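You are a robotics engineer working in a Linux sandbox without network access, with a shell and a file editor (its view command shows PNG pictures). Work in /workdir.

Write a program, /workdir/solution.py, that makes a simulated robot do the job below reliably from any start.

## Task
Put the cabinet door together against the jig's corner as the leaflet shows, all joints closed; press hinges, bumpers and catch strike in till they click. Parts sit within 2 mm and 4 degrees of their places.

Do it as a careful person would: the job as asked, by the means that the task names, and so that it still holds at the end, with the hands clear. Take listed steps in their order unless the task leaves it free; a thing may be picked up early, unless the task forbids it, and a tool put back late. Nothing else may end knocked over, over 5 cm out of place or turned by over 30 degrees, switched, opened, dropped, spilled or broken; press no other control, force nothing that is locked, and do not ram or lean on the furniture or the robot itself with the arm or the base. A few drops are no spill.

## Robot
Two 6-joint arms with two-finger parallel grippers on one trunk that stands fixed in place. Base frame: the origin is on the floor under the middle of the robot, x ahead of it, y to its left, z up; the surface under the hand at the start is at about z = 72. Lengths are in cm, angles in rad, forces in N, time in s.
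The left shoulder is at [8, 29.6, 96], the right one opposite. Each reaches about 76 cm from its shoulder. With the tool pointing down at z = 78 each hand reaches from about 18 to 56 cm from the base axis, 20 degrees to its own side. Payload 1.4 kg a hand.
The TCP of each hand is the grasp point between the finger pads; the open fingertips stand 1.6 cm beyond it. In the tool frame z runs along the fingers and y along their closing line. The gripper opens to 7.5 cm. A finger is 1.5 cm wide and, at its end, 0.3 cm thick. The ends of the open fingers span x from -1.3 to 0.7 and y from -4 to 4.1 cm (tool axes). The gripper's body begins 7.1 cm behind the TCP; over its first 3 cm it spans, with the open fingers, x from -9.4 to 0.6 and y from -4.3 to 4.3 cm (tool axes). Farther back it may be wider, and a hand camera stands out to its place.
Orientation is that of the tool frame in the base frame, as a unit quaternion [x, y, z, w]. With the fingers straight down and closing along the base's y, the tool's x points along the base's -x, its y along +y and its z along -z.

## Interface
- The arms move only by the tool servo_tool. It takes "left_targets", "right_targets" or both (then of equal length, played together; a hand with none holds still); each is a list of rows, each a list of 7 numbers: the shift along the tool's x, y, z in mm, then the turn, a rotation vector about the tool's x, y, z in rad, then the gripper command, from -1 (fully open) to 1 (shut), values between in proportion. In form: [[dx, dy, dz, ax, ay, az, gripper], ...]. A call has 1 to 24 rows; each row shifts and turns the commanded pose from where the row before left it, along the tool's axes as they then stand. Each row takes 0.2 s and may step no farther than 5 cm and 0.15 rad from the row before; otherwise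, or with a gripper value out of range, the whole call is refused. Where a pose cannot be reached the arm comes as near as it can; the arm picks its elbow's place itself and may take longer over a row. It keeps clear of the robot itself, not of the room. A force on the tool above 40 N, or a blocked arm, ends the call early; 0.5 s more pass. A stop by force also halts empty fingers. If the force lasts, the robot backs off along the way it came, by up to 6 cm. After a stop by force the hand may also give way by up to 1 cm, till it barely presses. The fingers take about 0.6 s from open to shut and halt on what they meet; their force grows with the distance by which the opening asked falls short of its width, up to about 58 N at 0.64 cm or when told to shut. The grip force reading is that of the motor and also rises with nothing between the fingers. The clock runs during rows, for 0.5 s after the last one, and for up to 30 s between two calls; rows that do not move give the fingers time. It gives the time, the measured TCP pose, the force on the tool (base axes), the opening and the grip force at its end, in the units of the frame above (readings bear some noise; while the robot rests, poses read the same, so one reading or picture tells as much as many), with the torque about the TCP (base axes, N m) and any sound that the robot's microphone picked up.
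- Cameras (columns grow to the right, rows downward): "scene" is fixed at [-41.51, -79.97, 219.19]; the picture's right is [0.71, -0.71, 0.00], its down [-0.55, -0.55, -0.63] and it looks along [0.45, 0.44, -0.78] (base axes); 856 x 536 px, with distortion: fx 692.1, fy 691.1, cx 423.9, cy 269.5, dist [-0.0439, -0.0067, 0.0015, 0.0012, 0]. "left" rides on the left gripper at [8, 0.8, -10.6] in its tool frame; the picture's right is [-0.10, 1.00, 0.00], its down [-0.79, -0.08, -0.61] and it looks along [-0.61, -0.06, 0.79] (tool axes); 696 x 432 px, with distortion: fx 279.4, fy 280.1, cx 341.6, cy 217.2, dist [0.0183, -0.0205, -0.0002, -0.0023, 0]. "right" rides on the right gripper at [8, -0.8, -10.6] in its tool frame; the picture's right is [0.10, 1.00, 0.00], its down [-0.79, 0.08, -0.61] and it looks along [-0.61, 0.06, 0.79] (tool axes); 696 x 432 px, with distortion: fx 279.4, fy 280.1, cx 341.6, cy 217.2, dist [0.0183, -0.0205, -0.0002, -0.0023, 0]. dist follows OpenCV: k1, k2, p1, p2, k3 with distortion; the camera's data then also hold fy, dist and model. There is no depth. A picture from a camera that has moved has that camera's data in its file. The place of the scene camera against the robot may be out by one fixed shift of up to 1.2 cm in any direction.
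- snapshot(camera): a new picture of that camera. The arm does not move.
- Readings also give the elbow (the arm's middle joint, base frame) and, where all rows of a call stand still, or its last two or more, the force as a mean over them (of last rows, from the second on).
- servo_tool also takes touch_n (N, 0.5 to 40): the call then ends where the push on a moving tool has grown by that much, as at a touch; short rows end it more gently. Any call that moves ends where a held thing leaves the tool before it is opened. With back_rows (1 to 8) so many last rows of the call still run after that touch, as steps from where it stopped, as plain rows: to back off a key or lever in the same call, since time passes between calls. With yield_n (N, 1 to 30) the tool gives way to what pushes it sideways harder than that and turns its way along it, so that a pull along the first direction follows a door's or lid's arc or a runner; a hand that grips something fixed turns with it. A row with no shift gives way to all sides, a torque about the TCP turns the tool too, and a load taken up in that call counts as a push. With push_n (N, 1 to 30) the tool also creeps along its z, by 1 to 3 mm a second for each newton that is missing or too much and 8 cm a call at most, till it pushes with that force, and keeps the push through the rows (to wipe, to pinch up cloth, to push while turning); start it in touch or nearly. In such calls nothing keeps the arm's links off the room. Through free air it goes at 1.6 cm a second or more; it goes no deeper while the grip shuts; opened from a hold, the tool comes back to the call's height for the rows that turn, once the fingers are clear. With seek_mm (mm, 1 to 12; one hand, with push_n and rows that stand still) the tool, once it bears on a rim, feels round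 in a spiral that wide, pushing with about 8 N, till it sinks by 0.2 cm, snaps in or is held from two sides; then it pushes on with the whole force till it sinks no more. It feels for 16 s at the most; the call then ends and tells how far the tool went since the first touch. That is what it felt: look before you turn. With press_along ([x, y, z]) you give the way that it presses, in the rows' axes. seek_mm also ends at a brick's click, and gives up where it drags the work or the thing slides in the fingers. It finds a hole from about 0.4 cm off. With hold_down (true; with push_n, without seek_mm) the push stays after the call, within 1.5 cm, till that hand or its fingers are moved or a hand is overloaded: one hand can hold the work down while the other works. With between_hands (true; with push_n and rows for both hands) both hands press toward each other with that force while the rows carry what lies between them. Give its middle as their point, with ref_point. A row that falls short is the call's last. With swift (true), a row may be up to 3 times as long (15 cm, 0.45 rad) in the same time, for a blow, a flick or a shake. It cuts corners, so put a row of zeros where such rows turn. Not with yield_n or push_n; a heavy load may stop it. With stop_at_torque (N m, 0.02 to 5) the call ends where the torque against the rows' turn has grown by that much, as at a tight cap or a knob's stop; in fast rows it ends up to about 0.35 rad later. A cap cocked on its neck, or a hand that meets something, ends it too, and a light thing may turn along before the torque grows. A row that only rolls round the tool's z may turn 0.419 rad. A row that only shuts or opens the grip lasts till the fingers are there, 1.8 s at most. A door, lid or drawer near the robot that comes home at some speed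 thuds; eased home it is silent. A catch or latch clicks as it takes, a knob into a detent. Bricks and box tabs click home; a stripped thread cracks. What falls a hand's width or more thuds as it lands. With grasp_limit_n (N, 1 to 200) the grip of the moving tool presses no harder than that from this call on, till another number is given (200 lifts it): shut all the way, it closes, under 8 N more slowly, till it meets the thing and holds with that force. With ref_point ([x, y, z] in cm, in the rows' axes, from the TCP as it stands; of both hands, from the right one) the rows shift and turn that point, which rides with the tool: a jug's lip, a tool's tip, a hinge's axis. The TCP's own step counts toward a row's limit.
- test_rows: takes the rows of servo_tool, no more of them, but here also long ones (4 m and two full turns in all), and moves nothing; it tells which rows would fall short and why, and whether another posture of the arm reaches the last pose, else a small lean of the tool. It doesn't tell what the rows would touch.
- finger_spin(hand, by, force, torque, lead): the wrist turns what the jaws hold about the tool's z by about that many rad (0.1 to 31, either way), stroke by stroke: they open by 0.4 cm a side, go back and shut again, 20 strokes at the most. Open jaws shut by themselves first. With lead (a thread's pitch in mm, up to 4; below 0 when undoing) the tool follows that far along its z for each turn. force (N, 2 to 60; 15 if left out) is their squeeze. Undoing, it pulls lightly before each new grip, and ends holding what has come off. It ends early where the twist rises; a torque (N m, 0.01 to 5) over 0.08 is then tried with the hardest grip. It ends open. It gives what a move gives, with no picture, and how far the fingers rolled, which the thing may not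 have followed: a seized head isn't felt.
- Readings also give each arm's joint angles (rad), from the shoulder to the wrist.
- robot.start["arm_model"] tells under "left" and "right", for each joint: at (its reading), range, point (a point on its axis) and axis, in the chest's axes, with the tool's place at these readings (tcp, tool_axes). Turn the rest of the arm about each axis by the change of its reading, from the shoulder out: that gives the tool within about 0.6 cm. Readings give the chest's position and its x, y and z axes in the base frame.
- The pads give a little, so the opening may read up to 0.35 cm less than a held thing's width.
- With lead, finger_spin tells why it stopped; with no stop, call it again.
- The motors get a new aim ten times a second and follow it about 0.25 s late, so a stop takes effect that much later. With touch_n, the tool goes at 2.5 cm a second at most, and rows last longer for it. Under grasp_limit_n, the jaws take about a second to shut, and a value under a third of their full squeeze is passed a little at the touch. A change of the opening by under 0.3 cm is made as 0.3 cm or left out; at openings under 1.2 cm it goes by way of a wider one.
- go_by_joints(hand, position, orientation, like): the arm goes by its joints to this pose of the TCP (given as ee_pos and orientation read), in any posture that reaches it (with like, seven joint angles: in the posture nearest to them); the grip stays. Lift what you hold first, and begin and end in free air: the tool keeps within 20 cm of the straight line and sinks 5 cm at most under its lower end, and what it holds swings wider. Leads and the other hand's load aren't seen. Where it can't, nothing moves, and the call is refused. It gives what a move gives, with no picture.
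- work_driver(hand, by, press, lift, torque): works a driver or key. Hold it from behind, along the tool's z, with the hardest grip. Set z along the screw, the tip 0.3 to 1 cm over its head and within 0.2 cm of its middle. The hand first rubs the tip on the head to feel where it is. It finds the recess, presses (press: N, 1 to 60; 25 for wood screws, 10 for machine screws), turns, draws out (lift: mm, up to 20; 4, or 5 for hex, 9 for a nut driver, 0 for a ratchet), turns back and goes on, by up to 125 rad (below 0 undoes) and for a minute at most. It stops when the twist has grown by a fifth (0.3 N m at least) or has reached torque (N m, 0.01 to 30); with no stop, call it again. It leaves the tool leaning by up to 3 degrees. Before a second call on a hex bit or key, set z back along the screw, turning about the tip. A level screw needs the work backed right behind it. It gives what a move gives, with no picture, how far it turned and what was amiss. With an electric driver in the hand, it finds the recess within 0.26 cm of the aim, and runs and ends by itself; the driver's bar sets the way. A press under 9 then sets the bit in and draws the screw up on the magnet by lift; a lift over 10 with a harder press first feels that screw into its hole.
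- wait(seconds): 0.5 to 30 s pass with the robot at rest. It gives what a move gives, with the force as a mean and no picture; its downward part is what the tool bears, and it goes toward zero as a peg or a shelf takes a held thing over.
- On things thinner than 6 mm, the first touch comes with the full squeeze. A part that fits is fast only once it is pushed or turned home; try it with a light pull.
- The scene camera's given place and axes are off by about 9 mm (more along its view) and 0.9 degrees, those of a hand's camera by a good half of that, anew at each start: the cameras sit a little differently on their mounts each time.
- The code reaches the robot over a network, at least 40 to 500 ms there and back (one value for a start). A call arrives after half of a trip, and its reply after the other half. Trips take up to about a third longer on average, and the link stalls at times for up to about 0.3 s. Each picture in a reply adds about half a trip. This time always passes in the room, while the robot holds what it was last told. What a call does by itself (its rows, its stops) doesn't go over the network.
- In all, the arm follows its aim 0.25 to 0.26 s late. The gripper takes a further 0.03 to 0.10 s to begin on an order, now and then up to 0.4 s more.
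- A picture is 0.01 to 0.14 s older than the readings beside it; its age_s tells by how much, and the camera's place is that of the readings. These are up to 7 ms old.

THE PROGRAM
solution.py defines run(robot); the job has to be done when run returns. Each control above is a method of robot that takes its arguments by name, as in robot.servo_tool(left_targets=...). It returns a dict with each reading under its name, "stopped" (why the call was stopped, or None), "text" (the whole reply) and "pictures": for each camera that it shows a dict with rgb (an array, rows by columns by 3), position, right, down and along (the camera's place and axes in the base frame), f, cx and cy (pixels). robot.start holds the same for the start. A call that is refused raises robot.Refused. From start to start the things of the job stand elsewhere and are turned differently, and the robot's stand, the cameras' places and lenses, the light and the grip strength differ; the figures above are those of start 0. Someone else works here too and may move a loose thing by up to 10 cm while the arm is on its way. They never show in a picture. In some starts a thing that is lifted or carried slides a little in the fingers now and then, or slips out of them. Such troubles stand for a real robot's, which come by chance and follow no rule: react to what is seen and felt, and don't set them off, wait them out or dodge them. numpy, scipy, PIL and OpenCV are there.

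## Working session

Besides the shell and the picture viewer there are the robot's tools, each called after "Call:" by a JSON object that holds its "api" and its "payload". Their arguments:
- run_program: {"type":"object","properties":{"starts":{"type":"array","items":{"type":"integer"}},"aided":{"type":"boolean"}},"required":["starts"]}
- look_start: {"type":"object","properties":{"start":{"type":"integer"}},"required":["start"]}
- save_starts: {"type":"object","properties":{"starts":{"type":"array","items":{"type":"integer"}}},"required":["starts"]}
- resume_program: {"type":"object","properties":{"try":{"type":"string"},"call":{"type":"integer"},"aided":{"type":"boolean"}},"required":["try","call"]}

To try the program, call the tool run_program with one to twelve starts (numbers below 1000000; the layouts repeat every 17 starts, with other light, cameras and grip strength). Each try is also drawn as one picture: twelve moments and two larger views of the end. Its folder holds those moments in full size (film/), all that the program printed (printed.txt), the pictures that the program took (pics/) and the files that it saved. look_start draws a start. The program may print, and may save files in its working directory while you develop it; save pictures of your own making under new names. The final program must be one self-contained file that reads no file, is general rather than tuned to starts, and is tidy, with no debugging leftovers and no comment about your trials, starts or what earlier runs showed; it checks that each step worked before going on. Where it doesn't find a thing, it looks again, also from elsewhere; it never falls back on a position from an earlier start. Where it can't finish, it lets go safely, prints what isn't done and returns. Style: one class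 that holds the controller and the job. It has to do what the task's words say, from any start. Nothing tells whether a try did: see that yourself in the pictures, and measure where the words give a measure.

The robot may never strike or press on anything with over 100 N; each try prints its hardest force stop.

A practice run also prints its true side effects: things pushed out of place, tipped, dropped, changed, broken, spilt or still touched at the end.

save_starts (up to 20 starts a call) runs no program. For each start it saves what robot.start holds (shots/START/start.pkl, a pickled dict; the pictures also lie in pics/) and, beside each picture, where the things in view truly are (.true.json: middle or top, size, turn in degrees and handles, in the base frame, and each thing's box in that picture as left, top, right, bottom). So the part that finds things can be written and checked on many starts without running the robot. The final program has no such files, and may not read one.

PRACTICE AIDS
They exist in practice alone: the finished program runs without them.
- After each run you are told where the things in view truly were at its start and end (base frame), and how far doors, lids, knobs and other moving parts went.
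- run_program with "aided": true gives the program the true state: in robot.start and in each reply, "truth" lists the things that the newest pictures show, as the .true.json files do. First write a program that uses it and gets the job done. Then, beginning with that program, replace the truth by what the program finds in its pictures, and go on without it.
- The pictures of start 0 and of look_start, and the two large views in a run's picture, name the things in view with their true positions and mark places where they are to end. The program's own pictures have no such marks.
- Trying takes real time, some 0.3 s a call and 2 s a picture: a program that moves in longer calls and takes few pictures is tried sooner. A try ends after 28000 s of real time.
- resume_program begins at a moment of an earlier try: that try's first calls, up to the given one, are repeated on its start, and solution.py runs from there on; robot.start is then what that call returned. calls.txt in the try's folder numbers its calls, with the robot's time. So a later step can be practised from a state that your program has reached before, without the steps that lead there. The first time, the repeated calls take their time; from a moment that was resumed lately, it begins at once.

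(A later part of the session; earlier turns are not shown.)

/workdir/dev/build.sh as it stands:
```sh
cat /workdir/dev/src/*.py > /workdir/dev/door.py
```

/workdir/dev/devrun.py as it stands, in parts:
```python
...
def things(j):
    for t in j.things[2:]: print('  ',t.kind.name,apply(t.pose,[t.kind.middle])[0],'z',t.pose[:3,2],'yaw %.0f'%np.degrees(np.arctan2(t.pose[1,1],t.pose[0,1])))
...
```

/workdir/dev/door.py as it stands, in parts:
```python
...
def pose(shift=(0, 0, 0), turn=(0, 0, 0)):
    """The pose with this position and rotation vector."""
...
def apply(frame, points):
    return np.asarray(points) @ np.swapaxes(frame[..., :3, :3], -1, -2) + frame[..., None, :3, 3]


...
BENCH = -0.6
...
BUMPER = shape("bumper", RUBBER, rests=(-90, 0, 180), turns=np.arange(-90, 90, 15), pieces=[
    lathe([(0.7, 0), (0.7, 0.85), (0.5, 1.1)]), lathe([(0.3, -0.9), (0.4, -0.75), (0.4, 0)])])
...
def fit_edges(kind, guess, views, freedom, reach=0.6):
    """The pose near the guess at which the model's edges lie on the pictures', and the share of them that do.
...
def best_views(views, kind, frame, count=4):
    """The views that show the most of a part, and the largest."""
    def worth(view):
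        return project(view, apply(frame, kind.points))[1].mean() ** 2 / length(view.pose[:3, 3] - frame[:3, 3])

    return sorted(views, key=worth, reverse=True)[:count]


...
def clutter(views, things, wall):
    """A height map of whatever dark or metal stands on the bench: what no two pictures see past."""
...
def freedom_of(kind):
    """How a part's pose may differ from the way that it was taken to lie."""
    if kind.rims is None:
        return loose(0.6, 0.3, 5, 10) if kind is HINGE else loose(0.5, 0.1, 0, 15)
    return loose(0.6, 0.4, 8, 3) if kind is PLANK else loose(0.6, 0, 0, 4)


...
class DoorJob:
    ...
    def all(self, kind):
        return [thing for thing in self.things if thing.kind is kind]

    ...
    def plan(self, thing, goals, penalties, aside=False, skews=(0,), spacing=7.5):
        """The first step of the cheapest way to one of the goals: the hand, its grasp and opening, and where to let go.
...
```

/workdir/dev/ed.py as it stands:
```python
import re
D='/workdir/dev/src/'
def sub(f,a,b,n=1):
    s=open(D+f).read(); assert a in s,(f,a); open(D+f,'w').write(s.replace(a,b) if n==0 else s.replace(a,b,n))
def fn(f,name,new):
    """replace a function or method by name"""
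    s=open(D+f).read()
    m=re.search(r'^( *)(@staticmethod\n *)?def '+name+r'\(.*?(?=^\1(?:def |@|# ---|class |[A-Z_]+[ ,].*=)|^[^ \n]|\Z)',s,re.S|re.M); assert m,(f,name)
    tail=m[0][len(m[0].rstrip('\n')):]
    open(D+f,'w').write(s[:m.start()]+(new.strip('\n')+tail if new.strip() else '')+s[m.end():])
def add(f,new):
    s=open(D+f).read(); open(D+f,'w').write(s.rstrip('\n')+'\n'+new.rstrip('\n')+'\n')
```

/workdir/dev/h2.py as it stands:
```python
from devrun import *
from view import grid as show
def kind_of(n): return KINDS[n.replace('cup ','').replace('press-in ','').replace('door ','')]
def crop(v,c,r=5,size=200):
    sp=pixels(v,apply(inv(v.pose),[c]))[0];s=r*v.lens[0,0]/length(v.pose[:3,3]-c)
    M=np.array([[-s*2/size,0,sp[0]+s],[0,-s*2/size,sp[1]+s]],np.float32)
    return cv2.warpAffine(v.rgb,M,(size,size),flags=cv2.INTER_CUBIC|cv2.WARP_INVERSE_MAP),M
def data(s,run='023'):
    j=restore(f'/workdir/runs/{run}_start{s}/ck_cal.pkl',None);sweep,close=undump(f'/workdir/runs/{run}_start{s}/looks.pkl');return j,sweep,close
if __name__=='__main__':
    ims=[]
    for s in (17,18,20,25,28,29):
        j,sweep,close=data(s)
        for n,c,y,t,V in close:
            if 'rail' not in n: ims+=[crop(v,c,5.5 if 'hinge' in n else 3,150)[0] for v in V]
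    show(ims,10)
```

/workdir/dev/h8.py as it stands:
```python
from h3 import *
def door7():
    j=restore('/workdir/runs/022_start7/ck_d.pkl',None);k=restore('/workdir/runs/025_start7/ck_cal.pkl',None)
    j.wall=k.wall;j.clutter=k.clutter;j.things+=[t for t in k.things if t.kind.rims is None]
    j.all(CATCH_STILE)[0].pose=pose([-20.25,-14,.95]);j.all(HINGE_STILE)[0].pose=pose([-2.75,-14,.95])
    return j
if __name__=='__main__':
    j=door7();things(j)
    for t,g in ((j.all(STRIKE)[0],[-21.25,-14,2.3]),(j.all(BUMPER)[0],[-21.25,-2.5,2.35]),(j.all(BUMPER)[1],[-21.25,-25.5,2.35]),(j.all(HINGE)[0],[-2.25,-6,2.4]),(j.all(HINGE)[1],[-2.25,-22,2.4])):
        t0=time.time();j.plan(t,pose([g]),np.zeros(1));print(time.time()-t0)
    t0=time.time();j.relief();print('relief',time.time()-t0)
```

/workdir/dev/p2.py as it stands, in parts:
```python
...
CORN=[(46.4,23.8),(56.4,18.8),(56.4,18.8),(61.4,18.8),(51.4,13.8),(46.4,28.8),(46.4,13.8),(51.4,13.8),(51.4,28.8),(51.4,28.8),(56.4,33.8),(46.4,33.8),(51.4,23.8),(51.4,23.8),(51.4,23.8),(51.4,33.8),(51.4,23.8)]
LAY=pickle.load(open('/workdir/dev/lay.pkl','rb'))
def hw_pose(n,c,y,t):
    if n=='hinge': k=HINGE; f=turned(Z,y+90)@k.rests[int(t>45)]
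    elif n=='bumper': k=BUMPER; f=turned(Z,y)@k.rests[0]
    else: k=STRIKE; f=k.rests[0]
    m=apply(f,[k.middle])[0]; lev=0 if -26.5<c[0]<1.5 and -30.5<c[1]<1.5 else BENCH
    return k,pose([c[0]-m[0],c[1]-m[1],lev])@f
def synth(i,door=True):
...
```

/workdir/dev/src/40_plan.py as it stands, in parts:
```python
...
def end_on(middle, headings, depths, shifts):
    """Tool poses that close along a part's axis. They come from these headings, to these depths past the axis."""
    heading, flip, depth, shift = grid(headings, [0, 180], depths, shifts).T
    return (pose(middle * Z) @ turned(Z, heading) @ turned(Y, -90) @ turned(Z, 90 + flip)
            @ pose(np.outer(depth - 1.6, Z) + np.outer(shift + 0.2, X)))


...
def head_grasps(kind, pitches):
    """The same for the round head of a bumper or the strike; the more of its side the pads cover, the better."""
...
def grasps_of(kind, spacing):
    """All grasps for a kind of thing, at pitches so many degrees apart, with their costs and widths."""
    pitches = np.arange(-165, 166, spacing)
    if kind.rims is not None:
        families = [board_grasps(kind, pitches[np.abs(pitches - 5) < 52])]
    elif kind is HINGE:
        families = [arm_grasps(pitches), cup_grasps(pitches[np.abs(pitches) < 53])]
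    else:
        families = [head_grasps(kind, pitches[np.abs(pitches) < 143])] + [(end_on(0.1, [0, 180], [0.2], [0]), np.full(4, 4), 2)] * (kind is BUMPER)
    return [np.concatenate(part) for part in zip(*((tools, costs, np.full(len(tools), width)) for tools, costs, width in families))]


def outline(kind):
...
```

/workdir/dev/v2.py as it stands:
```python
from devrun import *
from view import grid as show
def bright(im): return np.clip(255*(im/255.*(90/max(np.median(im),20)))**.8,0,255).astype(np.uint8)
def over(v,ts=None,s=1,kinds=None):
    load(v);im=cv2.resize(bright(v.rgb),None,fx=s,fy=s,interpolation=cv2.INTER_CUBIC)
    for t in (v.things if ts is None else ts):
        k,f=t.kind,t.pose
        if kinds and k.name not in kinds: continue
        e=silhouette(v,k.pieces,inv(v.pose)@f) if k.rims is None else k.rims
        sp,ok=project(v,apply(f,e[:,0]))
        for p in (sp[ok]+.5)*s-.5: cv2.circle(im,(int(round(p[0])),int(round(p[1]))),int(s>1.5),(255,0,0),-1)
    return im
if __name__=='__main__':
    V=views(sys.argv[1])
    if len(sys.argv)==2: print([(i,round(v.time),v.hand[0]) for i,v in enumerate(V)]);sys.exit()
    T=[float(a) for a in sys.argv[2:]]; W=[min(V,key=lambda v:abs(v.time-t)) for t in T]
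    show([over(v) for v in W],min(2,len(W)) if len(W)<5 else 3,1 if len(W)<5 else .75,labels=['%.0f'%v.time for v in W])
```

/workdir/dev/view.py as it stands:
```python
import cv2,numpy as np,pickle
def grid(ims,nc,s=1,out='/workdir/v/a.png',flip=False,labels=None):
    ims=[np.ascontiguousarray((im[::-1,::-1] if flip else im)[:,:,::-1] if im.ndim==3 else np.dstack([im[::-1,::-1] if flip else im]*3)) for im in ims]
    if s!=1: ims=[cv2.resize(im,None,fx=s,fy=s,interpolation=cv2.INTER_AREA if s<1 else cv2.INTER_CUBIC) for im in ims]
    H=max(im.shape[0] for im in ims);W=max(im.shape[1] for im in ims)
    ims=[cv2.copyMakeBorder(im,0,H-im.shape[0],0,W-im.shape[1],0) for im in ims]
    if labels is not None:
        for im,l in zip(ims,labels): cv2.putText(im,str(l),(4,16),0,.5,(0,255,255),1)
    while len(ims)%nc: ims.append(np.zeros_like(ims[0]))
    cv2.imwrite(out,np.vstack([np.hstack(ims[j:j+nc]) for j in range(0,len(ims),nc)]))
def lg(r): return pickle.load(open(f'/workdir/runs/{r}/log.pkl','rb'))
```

```bash
cd /workdir/dev; python3 - <<'EOF'
from p2 import *
j=synth(11,False);things(j)
for i in range(17): print(i,CORN[i],[(n[:2],c[:2].round(1).tolist(),round(y)) for n,c,y,t in LAY[i] if n in('bumper','catch strike') and c[1]>-33 and c[0]<4])
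EOF
```

```text
   catch stile [-13.05   8.55   0.35] z [0. 0. 1.] yaw -179
   catch strike [-5.25 -7.45  0.9 ] z [0. 0. 1.] yaw 90
   hinge [  6.15  -53.25    0.553] z [ 0.913  0.314 -0.259] yaw -71
   hinge [ 16.55  -45.95    0.553] z [ 0.948  0.184 -0.259] yaw -79
   plank [-16.65 -54.85   0.35] z [0. 0. 1.] yaw -174
   plank [-16.65 -41.85   0.65] z [0. 0. 1.] yaw -173
   plank [-15.35 -34.55   0.65] z [0. 0. 1.] yaw 180
   rail [-18.85  25.35   0.35] z [0. 0. 1.] yaw -1
   rail [ 5.15 26.35  0.35] z [0. 0. 1.] yaw 11
   hinge stile [-6.65 16.05  0.35] z [0. 0. 1.] yaw 180
   bumper [ -0.65 -13.05   0.7 ] z [0.602 0.799 0.   ] yaw -37
   bumper [ 15.45 -53.65   0.1 ] z [-0.602  0.799  0.   ] yaw 37
0 (46.4, 23.8) []
1 (56.4, 18.8) [('bu', [-5.1, -17.6], 81)]
2 (56.4, 18.8) [('ca', [-2.1, -16.0], -102), ('bu', [-6.5, -27.2], -131)]
3 (61.4, 18.8) [('bu', [-13.8, -22.0], 150)]
4 (51.4, 13.8) [('ca', [-9.4, -30.0], -56), ('bu', [-16.6, -22.8], 141)]
5 (46.4, 28.8) [('bu', [-5.9, -16.8], -69)]
6 (46.4, 13.8) [('ca', [-18.0, -16.0], -2)]
7 (51.4, 13.8) []
8 (51.4, 28.8) [('ca', [-8.1, -16.7], 124)]
9 (51.4, 28.8) [('bu', [-3.6, -11.0], -167)]
10 (56.4, 33.8) [('bu', [-7.6, -25.4], 174)]
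11 (46.4, 33.8) [('ca', [-5.2, -7.5], -163), ('bu', [-0.6, -13.0], -127)]
12 (51.4, 23.8) [('ca', [-7.1, -17.8], 123)]
13 (51.4, 23.8) []
14 (51.4, 23.8) [('bu', [-13.0, -14.0], -80), ('bu', [-2.4, -18.4], -125)]
15 (51.4, 33.8) [('bu', [-17.0, -16.8], -112)]
16 (51.4, 23.8) [('ca', [-7.1, -25.5], -160)]
```

```bash
cd /workdir/dev; python3 - <<'EOF'
from p2 import *
from data import *
print([r for r in LAY[11] if r[0]=='bumper'])
j,sweep,close=data(28)
from h2 import crop
from view import grid as show
from v2 import bright
ims=[]
for n,c,y,t,V in close:
    if n=='bumper' and c[1]>-20:
        print(c)
        for v in V+best_views(sweep+j.left.views+j.right.views,BUMPER,pose(c),4): ims.append(bright(crop(v,c,3.5,300)[0]))
show(ims,4)
EOF
```

```text
[('bumper', array([ -0.65, -13.05,   0.7 ]), -127.0, 90), ('bumper', array([ 15.45, -53.65,   0.1 ]), -53.0, 90)]
[ -0.65 -13.05   0.7 ]
```

View /workdir/v/a.png

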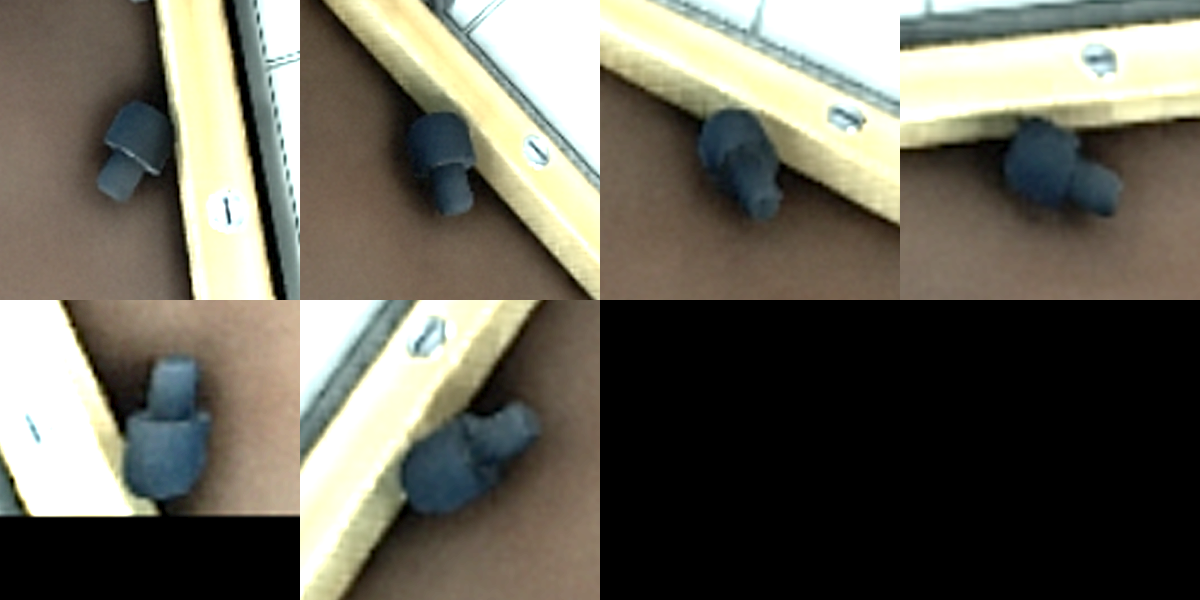

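```bash
cd /workdir/dev; cat > e.py <<'EOF'
from ed import *
sub('40_plan.py','''        families = [head_grasps(kind, pitches[np.abs(pitches) < 143])] + [(end_on(0.1, [0, 180], [0.2], [0]), np.full(4, 4), 2)] * (kind is BUMPER)
''','''        families = [head_grasps(kind, pitches[np.abs(pitches) < 143])]
    if kind is BUMPER:
        families.append((end_on(0.1, [0], [0.2], [-0.25, 0, 0.25]), np.tile([6, 4, 6], 2), 2))
''')
EOF
python3 e.py; sh build.sh; python3 - <<'EOF'
from p2 import *
from data import *
print([r for r in LAY[7] if r[0] in('bumper','catch strike')])
k,sweep,close=data(28)
for n,c,y,t,V in close:
    if n=='bumper' and c[1]>-20:
        f,s=fit_edges(BUMPER,hw_pose(n,c-[.3,0,0],y,t)[1],V,freedom_of(BUMPER),.5);print(apply(f,[BUMPER.middle]),f[:3,2],s)
DoorJob.note=lambda s,*w:print('  ',*w)
j=synth(11,False); j.clutter[(j.clutter<4)]=BENCH
b=j.all(BUMPER)[0];b.pose=f
G=pose([[-21.25,-2.5,2.3]])
print(j.plan(b,G,np.zeros(1),True) is None, j.plan(b,G,np.zeros(1),True,np.arange(-60,61,10),3) is None)
EOF
grep  "FAIL\|layout\|DRAG\|SKEW\|Error" o3.txt | cut -c1-140 | tr '\n' ';'
```

```text
[('catch strike', array([  0.05, -41.95,   0.3 ]), -115.0, 0), ('bumper', array([-12.65, -58.05,   0.1 ]), -24.0, 90), ('bumper', array([ 13.95, -45.35,   0.1 ]), -179.0, 90)]
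[[ -1.076 -13.106   0.766]] [0.557 0.83  0.   ] 0.8237155143501635
   plan bumper l 45.2 = 7.6+6.0+2.1+29.5 stage [-14.   22.5   0.1] 0.0 z [ 0.26 -0.02 -0.97] [-0.  0. -1.] cam -0.3 -0.0 w 2.0 1.4 SKEW 30
True False
layout 5 (46.4, 28.8);layout 6 (46.4, 13.8);layout 7 (51.4, 13.8);layout 8 (51.4, 28.8);layout 10 (56.4, 33.8);layout 11 (46.4, 33.8);FAIL no hand gets the bumper to its place;layout 12 (51.4, 23.8);layout 13 (51.4, 23.8);
```

```bash
cd /workdir; cat solution.py; ls dev/src; wc -l dev/src/* dev/door.py; cat dev/o3.txt | tail -30; ps aux | grep python | head; cat dev/devrun.py
```

```text
import sys; sys.path.insert(0,'/workdir/dev')
from devrun import *
def run(robot): whole(robot)
00_head.py
10_robot.py
15_parts.py
20_pictures.py
25_fit.py
30_find.py
40_plan.py
50_class.py
60_handle.py
99_run.py
    80 dev/src/00_head.py
   154 dev/src/10_robot.py
   115 dev/src/15_parts.py
   244 dev/src/20_pictures.py
   121 dev/src/25_fit.py
   241 dev/src/30_find.py
   168 dev/src/40_plan.py
   180 dev/src/50_class.py
   677 dev/src/60_handle.py
     4 dev/src/99_run.py
  1984 dev/door.py
  3968 total
   plan catch stile l 4.7 = 1.1+2.4+1.2+0.0 GOAL [-21.8 -14.5   1. ] 1.0 z [-0.13  0.   -0.99] [ 0.    0.13 -0.99] cam 0.1 0.1 w 5.5 1.1 
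    push catch stile [0. 1. 0.] right cost 2.7 tool [-0.067  0.25  -0.966] [-0.966 -0.259 -0.   ] aside 0 travel 0.50
    push catch stile [1. 0. 0.] left cost 6.3 tool [ 0.259 -0.483 -0.837] [-0.     0.866 -0.5  ] aside 0 travel 1.55
   SEATED catch stile [0. 0. 0. 0. 0. 0.]
   plan hinge r 44.6 = 8.2+4.7+1.8+30.0 stage [ -6.5 -40.    1.3] -0.3 z [ 0.7   0.21 -0.68] [ 0.71 -0.18 -0.68] cam -0.7 -0.7 w 1.25 1.9 
   plan hinge r 42.0 = 6.2+4.4+1.4+30.0 stage [ -6.5 -40.    1.3] -0.3 z [ 0.52 -0.18 -0.84] [ 0.5  -0.22 -0.84] cam -0.5 -0.5 w 1.25 1.9 
   plan hinge r 42.0 = 6.2+4.4+1.4+30.0 stage [ -6.5 -40.    1.3] -0.3 z [ 0.52 -0.18 -0.84] [ 0.5  -0.22 -0.84] cam -0.5 -0.5 w 1.25 1.9 
   plan hinge l 21.5 = 5.5+2.3+1.3+12.4 stage [-14.   12.5   0.6] 1.0 z [-0.   -0.61 -0.79] [ 0.46 -0.8  -0.38] cam -0.6 0.9 w 1.7 0.6 
   plan hinge l 4.6 = 1.7+1.5+1.4+0.0 GOAL [-2.2 -6.   1.9] 1.0 z [-0.  0. -1.] [ 0.  0. -1.] cam -0.0 -0.0 w 1.7 1.9 
    fingertips 0 [ 0.224 -0.129 -0.966] 7.438114759816192
   plan hinge r 45.3 = 8.2+4.7+1.9+30.5 stage [-11.5 -47.5   1.3] -0.3 z [ 0.7   0.21 -0.68] [ 0.71 -0.18 -0.68] cam -0.7 -0.7 w 1.25 1.9 
   plan hinge l 5.6 = 2.5+1.0+2.1+0.0 GOAL [ -2.2 -22.    1.9] 1.0 z [ 0.26  0.   -0.97] [ 0.26  0.   -0.97] cam -0.3 -0.3 w 1.7 1.1 
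   plan hinge l 5.6 = 2.5+1.0+2.1+0.0 GOAL [ -2.2 -22.    1.9] 1.0 z [ 0.26  0.   -0.97] [ 0.26  0.   -0.97] cam -0.3 -0.3 w 1.7 1.1 
    fingertips 0 [ 0.224 -0.129 -0.966] 7.890587895068528
   plan catch strike l 3.2 = 1.3+0.5+1.4+0.0 GOAL [-21.2 -14.    2.3] 1.0 z [-0.13 -0.03 -0.99] [-0.11 -0.07 -0.99] cam 0.1 0.1 w 1.8 1.9 
    fingertips 1 [ 0.067  0.25  -0.966] 4.861633663768496
   plan bumper r 21.1 = 3.0+2.3+1.9+13.9 stage [-16.5 -35.    0.3] 1.0 z [ 0.21 -0.68 -0.71] [ 0.61  0.35 -0.71] cam 0.7 -0.7 w 1.4 0.6 
   plan bumper r 21.2 = 3.1+2.3+1.9+13.9 stage [-16.5 -35.    0.3] 1.0 z [ 0.01  0.71 -0.71] [ 0.61  0.35 -0.71] cam 0.7 -0.7 w 1.4 0.6 
   plan bumper r 19.0 = 3.0+2.3+1.9+11.8 stage [-16.5 -35.    0.3] 1.0 z [ 0.21 -0.68 -0.71] [ 0.61  0.35 -0.71] cam 0.7 -0.7 w 1.4 0.6 
   plan bumper l 3.4 = 1.6+0.4+1.4+0.0 GOAL [-21.2  -2.5   2.3] 1.0 z [-0.09 -0.09 -0.99] [ 0.03  0.13 -0.99] cam 0.1 0.1 w 1.4 1.9 
    fingertips 0 [ 0.    -0.259 -0.966] 7.538886061774422
   plan bumper l 5.6 = 1.6+2.7+1.3+0.0 GOAL [-21.2 -25.5   1.9] 1.0 z [ 0. -0. -1.] [ 0.  0. -1.] cam -0.0 -0.0 w 1.4 1.9 
   plan bumper r 20.8 = 3.1+2.3+1.9+13.5 stage [-11.5 -42.5   0.3] 1.0 z [ 0.01  0.71 -0.71] [ 0.    0.71 -0.71] cam 0.7 -0.7 w 1.4 0.6 
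   plan bumper l 5.4 = 2.6+1.5+1.3+0.0 GOAL [-21.2 -25.5   2.3] 1.0 z [ 0. -0. -1.] [ 0.  0. -1.] cam -0.0 -0.0 w 1.4 1.9 
    fingertips 1 [ 0.129  0.224 -0.966] 3.98520576518397
    push hinge stile [0. 1. 0.] right cost 2.9 tool [ 0.25   0.259 -0.933] [-0.966  0.    -0.259] aside 0 travel 0.00
    push catch stile [0. 1. 0.] right cost 2.6 tool [-0.067  0.25  -0.966] [-0.966 -0.259 -0.   ] aside 0 travel 0.00
    push catch stile [1. 0. 0.] left cost 6.2 tool [ 0.259 -0.483 -0.837] [-0.     0.866 -0.5  ] aside 0 travel 0.00
cpu 91 rss 326
layout 13 (51.4, 23.8)
agent     8557  0.0  0.0   4320  2648 ?        S    18:16   0:00 grep python
import os; os.environ['OPENBLAS_NUM_THREADS']='1'
import pickle,time,sys,io,json,zlib
import numpy as np,cv2
cv2.setNumThreads(1)
import door
from door import *
np.set_printoptions(precision=2,suppress=True,linewidth=220)
KINDS={v.name:v for v in vars(door).values() if isinstance(v,SimpleNamespace) and hasattr(v,'pieces')}
T0=time.time();LIMIT=[6000]
class Rec:
    def __init__(s,robot,n=0):
        s._r=robot; s.start=robot.start; s.Refused=robot.Refused; s.n=n; s.log=[]
    def __getattr__(s,name):
        f=getattr(s._r,name)
        def g(**kw):
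            if time.time()-T0>LIMIT[0]: LIMIT[0]=1e9; raise TimeoutError
            r=f(**kw); s.n+=1; return r
        return g
class P(pickle.Pickler):
    def persistent_id(s,o):
        if isinstance(o,SimpleNamespace) and hasattr(o,'pieces') and KINDS.get(getattr(o,'name',0)) is o: return o.name
        if isinstance(o,Rec): return 'robot'
class U(pickle.Unpickler):
    def persistent_load(s,i): return None if i=='robot' else KINDS[i]
def dump(o,f):
    with open(f,'wb') as h: P(h).dump(o)
def undump(f): return U(open(f,'rb')).load()
def save(job,name):
    d=dict(job.__dict__); d['reply']={k:v for k,v in d['reply'].items() if k!='pictures'}
    if name!='cal':
        for a in job.arms: a.views=[]
    dump((job.robot.n,d),f'ck_{name}.pkl'); print('CHECKPOINT',name,'call',job.robot.n,'t',job.reply.get('time'))
def restore(path,robot,cls=DoorJob):
    n,d=undump(path); job=cls.__new__(cls); job.__dict__.update(d); job.robot=Rec(robot,n) if robot is not None else None
    for a in job.arms:
        for k,v in dict(force=np.zeros(3),point=FINGERTIP,origin=None).items(): a.__dict__.setdefault(k,v)
    job.__dict__.setdefault('clicks',0)
    job.__dict__.setdefault('anchors',job.things[:1])
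    for t in job.things: t.__dict__.setdefault('riders',[]); t.__dict__.setdefault('home',False)
    if robot is not None: job.read(robot.start)
    return job
def layout(robot):
    """which of the 17 layouts, by the folder's name"""
    i=int(os.getcwd().split('start')[-1])%17
    return i,pickle.load(open('/workdir/dev/lay.pkl','rb'))[i]
def things(j):
    for t in j.things[2:]: print('  ',t.kind.name,apply(t.pose,[t.kind.middle])[0],'z',t.pose[:3,2],'yaw %.0f'%np.degrees(np.arctan2(t.pose[1,1],t.pose[0,1])))
def door7(robot):
    j=restore('/workdir/runs/022_start7/ck_d.pkl',robot);k=restore('/workdir/runs/025_start7/ck_cal.pkl',None)
    j.wall=k.wall;j.clutter=k.clutter;j.things+=[t for t in k.things if t.kind.rims is None]
    j.all(CATCH_STILE)[0].pose=pose([-20.25,-14,.95]);j.all(HINGE_STILE)[0].pose=pose([-2.75,-14,.95])
    return j
def ck(j,name): j.read(j.robot.wait(seconds=.5)); save(j,name)
def keep(j):
    """keeps the data of all views; the pictures are in pics/"""
    snap=DoorJob.snapshot
    def s(self,arm):
        v=snap(self,arm)
        with open('views.pkl','ab') as h: P(h).dump(({k:x for k,x in vars(v).items() if k not in('rgb','tones','clear')},arm.bench,arm.mount,[(t.kind,t.pose.copy(),t.home) for t in self.things],self.reply['time']))
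        return v
    DoorJob.snapshot=s
    DoorJob.checkpoint=lambda self,name:(ck(self,name),print('  cpu %.0f rss %d'%(time.process_time(),resource.getrusage(0).ru_maxrss//1024)),things(self) if name in('cal','x') else 0)
import resource,glob,traceback
def views(run):
    """[(view,things,time)], pictures loaded on demand by load(view)"""
    out=[];h=open(f'/workdir/runs/{run}/views.pkl','rb')
    pics=sorted(glob.glob(f'/workdir/runs/{run}/pics/*.png'),key=lambda f:int(f.split('/')[-1].split('_')[0]))
    while True:
        try: d,bench,mount,ts,t=U(h).load()
        except EOFError: break
        v=SimpleNamespace(**d,bench=bench,mount=mount,time=t,things=[SimpleNamespace(kind=k,pose=f,home=o,riders=[]) for k,f,o in ts]);out.append(v)
    for v,f in zip(out[::-1],pics[::-1]): v.file=f
    return out
def load(v):
    if not hasattr(v,'rgb'):
        v.rgb=cv2.imread(v.file)[:,:,::-1].copy();v.clear=clear_of_gripper(v,v.mount)
        if v.bench is not None: v.tones=toned(v.rgb,v.bench)
    return v
def whole(robot):
    j=DoorJob(Rec(robot)); keep(j)
    try: j.run()
    except Exception:
        traceback.print_exc(file=sys.stdout); ck(j,'crash')
    print('\n'*40+'END cpu %.0f wall %.0f'%(time.process_time(),time.time()-T0),'home',''.join(t.kind.name[0] for t in j.things if t.home))
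```

```bash
cd /workdir; kill 8331; sh dev/build.sh; cat dev/src/50_class.py dev/src/99_run.py
```

```text
# ---------------------------------------------------------------- the job

# Where the left hand looks from at first (x, y, z, yaw, pitch, lean); the right one does the same 50 cm to the right.
SURVEY = np.array([[30, 50, 86, 15, -8, 0], [45, 50, 87, 0, 25, 0], [40, 44, 86, -50, 10, 0], [30, 36, 92, -10, -20, 25],
                   [45, 28, 90, 0, 15, 0], [42, 20, 86, 40, 35, 0], [46, 12, 88, -15, 20, -20], [32, 12, 87, -65, -10, 0],
                   [28, 22, 88, 0, -22, 0], [36, 30, 88, 65, -5, 0], [40, 38, 86, -15, 42, -15]])
SWEEP = np.array([[-15, 20, 0], [8, 20, 0], [-13, -14, 0], [8, -38, 0], [10, -54, 0], [-2, -56, 0], [-15, -54, 0]])
RAY = unit(np.array([-8, 0, 11.6]))  # in the tool's axes, the line of sight to the fingertips
SIGHT = np.array([-0.33, 0, 0.944])  # in the tool's axes, the line of sight that passes just under the fingertips
BENCH_LOW, BENCH_HIGH = np.array([-28, -67]), np.array([20, 31])


class DoorJob:
    def __init__(self, robot):
        self.robot, self.clicks = robot, 0
        self.arms = self.left, self.right = [SimpleNamespace(
            hand=hand, state=np.r_[JOINT_ERRORS.ravel(), np.zeros(12)], mount=drawn_mount(hand), bench=None, joints=None,
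            drift=np.zeros(6), lead=np.zeros(6), trim=np.zeros(6), force=np.zeros(3), point=FINGERTIP, asked=FULL_OPENING,
            held=None, grasp=None, origin=None, parked=False)
            for hand in HANDS]
        self.read(robot.start)
        for arm in self.arms:
            arm.command = arm.reading
        self.things, self.anchors, self.clutter, self.wall = [], [], None, None

    # ------------------------------------------------------------ controller

    def read(self, reply):
        """Takes in a reply. The joints' readings are coarser than the tool's, so they are worked out from that."""
        for arm in self.arms:
            hand = arm.hand
            reading = pose(reply[f"{hand}_ee_pos"], Rotation.from_quat(reply[f"{hand}_orientation"]).as_rotvec())
            by_joints = forward(hand, np.delete(reply[f"{hand}_joint angles"], 2))[-1]
            arm.reading = nudged(reading, twist_between(reading, by_joints) * np.repeat([0, 0.5], 3))
            joints = inverse(hand, arm.reading)
            if arm.joints is not None:
                arm.drift = np.clip(arm.drift + (joints - arm.joints) / 0.004, -1, 1)
            arm.joints, arm.terms = joints, error_terms(arm, joints, arm.force)
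            arm.tool = true_frames(hand, arm.state, joints, arm.terms)[-1]
            arm.opening = reply[f"{hand}_opening"]
            if arm.held:
                arm.held.pose = arm.tool @ inv(arm.grasp)
        self.reply = reply
        heard = reply.get("text", "").partition("heard:")[2].partition("\n")[0]
        self.clicks += "snap" in heard or "click" in heard
        for line in reply.get("text", "").split("\n"):
            if any(word in line for word in ("sound", "click", "thud", "heard")):
                self.note("HEARD", line, [k for k in reply if "sound" in k])

    def play(self, *moves, **options):
        """Plays paths of commanded poses, given as (arm, path); true if nothing stopped them."""
        rows = {}
        for arm, path in moves:
            steps = inv(np.concatenate([[arm.command], path[:-1]])) @ path
            grip = np.full(len(path), 1 - 2 * arm.asked / FULL_OPENING)
            rows[f"{arm.hand}_targets"] = np.column_stack([10 * steps[:, :3, 3], rotvec(steps), grip]).tolist()
        for first in range(0, len(path), 24):
            self.read(self.robot.servo_tool(**{key: part[first:first + 24] for key, part in rows.items()}, **options))
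            stopped = self.reply["stopped"] or "out of reach" in self.reply["text"]
            if stopped:
                self.note("STOPPED", self.reply["stopped"], [l for l in self.reply["text"].split("\n") if "reach" in l])
                break
        for arm, path in moves:
            arm.command = path[-1]
            if stopped:
                self.anchor(arm)
        return not stopped

    def anchor(self, arm):
        """Makes the commanded pose known again after a call that was cut short, by setting it to where the tool is."""
        arm.command, arm.lead, arm.force = arm.reading, np.zeros(6), np.zeros(3)
        try:
            self.read(self.robot.go_by_joints(
                hand=arm.hand, position=arm.reading[:3, 3].tolist(), like=list(self.reply[f"{arm.hand}_joint angles"]),
                orientation=Rotation.from_matrix(arm.reading[:3, :3]).as_quat().tolist()))
        except self.robot.Refused:
            arm.trim = np.zeros(6)

    def commands(self, arm, path, force):
        """What to command so that the tool truly follows a path and comes to exert a force: the joints are soft."""
        joints, forces = joints_for(arm, path), np.linspace(arm.force, force, len(path))
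        joints -= (error_terms(arm, joints, forces)[:, 1:] * arm.state[6:18].reshape(2, 6)).sum(1)
        give = bearing(arm, forward(arm.hand, joints), forces) / STIFFNESS
        for step, target in zip(np.diff(joints, axis=0), joints[1:]):
            arm.lead = np.clip(arm.lead + 3 * step, -FRICTION, FRICTION)
            target += arm.lead + arm.trim
        arm.force = np.array(force, float)
        return forward(arm.hand, np.clip(joints + give, *LIMITS + [[0.01], [-0.01]])[1:])[:, -1]

    def move(self, *ways, pace=4.0, force=(0, 0, 0), **options):
        """Moves each arm through its true poses, given as (arm, pose, ...), at so many cm a row; true unless stopped."""
        paths = [[arm.tool] for arm, *_ in ways]
        for leg in range(1, len(ways[0])):
            for count in itertools.count(1 + int(length((force - ways[0][0].force) * [1, 1, 0.25]))):
                parts = [between(way[0], path[-1], way[leg], eased(count)) for way, path in zip(ways, paths)]
                steps = np.concatenate([inv(part[:-1]) @ part[1:] for part in parts])
                swings = np.concatenate([np.diff(joints_for(way[0], part)[:, :4], axis=0) for way, part in zip(ways, parts)])
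                turn = max(length(rotvec(steps)).max(), np.abs(swings).max())
                if length(steps[:, :3, 3]).max() <= pace and turn <= min(0.12, pace / 15) or count > 70:
                    break
            for path, part in zip(paths, parts):
                path.extend(part[1:])
        moves = [(way[0], self.commands(way[0], np.array(path), force)) for way, path in zip(ways, paths)]
        moves = [(arm, np.concatenate([path, path[[-1, -1]]])) for arm, path in moves]
        for arm, _ in moves:
            arm.parked = False
        return self.play(*((arm, reachable_steps(arm.command, path)) for arm, path in moves), **options)

    def settle(self, arm, goal, tolerance=0.12):
        """Corrects a free arm till its tool is at the goal; returns how far off it stays."""
        for _ in range(6):
            error = twist_between(arm.tool, goal)
            if length(error * np.repeat([1, 4], 3)) < tolerance or length(error[:3]) > 1.5:
                break
            arm.trim = np.clip(arm.trim + 0.55 * (joints_for(arm, goal) - joints_for(arm, arm.tool)), -0.04, 0.04)
            self.move((arm, goal))
        return length(arm.tool[:3, 3] - goal[:3, 3])

    def set_fingers(self, opening, *arms, **options):
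        for arm in arms:
            arm.asked = float(np.clip(opening, 0, FULL_OPENING))
        self.play(*((arm, np.array([arm.command] * 3)) for arm in arms), **options)

    def rest(self, arm):
        for _ in range(4):
            before = arm.reading
            self.read(self.robot.wait(seconds=0.5))
            if length(before[:3, 3] - arm.reading[:3, 3]) < 0.1:
                break
            self.note("restless", length(before[:3, 3] - arm.reading[:3, 3]))

    def snapshot(self, arm):
        """A view from a hand's camera, once the arm has come to rest."""
        self.rest(arm)
        picture = self.robot.snapshot(camera=arm.hand)["pictures"][arm.hand]
        lens = np.array([[picture["f"], 0, picture["cx"] - 0.5], [0, picture["fy"], picture["cy"] - 0.5], [0, 0, 1]])
        view = SimpleNamespace(hand=arm.hand, rgb=picture["rgb"], lens=lens, distortion=np.array(picture["dist"], float),
                               joints=arm.joints, terms=arm.terms, opening=arm.opening, pose=arm.tool @ arm.mount)
        view.clear = clear_of_gripper(view, arm.mount)
        if arm.bench is not None:
            view.tones = toned(view.rgb, arm.bench)
        return view

    # ------------------------------------------------------------ calibration and survey

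    def calibrate(self):
        """Finds each camera's mount, each arm's errors, and the jig, whose frame is the world from here on."""
        self.move((self.left, aimed(40, 40, 104, 0, 68)), (self.right, aimed(40, -25, 104, 0, 68)))
        fingers, views = ({hand: [] for hand in HANDS} for _ in range(2))
        for next_opening in (4, 0):
            for arm in self.arms:
                fingers[arm.hand].append(self.snapshot(arm))
            self.set_fingers(next_opening, *self.arms)
        for arm in self.arms:
            arm.state[18:24] = mount_from_fingers(arm.hand, fingers[arm.hand])[0]
            arm.mount = nudged(drawn_mount(arm.hand), arm.state[18:24])
        for stand in SURVEY:
            self.move((self.left, aimed(*stand)), (self.right, aimed(*stand - [0, 50, 0, 0, 0, 0])))
            for arm in self.arms:
                views[arm.hand].append(self.snapshot(arm))
        for arm in self.arms:
            own = arm.views = views[arm.hand]
            arm.prior, arm.information = calibration(own, arm.state[18:24], 73)
            for view, camera in zip(own, modelled_cameras(own, arm.prior)[0]):
                view.pose = camera
            side = 25 * HANDS[arm.hand]
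            arm.bench = bench_tone(own, plane([25, side - 30], [62, side + 30], 0.7, 72))
            for view in own:
                view.tones = toned(view.rgb, arm.bench)
            jig, share = find_jig(own)
            if share < 0.5:
                raise RuntimeError("the jig isn't seen")
            arm.prior[24:30] = np.r_[inv(jig)[:3, 3], rotvec(inv(jig))]
            arm.information[24:30, 24:30] = np.diag(np.repeat([1, 0.015], 3) ** -2)
            self.register(arm, [(JIG, np.eye(4), np.zeros((0, 6)))])

    def register(self, arm, things):
        state = registration(arm.views, arm.prior, arm.information, things)
        arm.state, arm.mount = state[:30], nudged(drawn_mount(arm.hand), state[18:24])
        self.read(self.reply)


def run(robot):
    DoorJob(robot).run()
```

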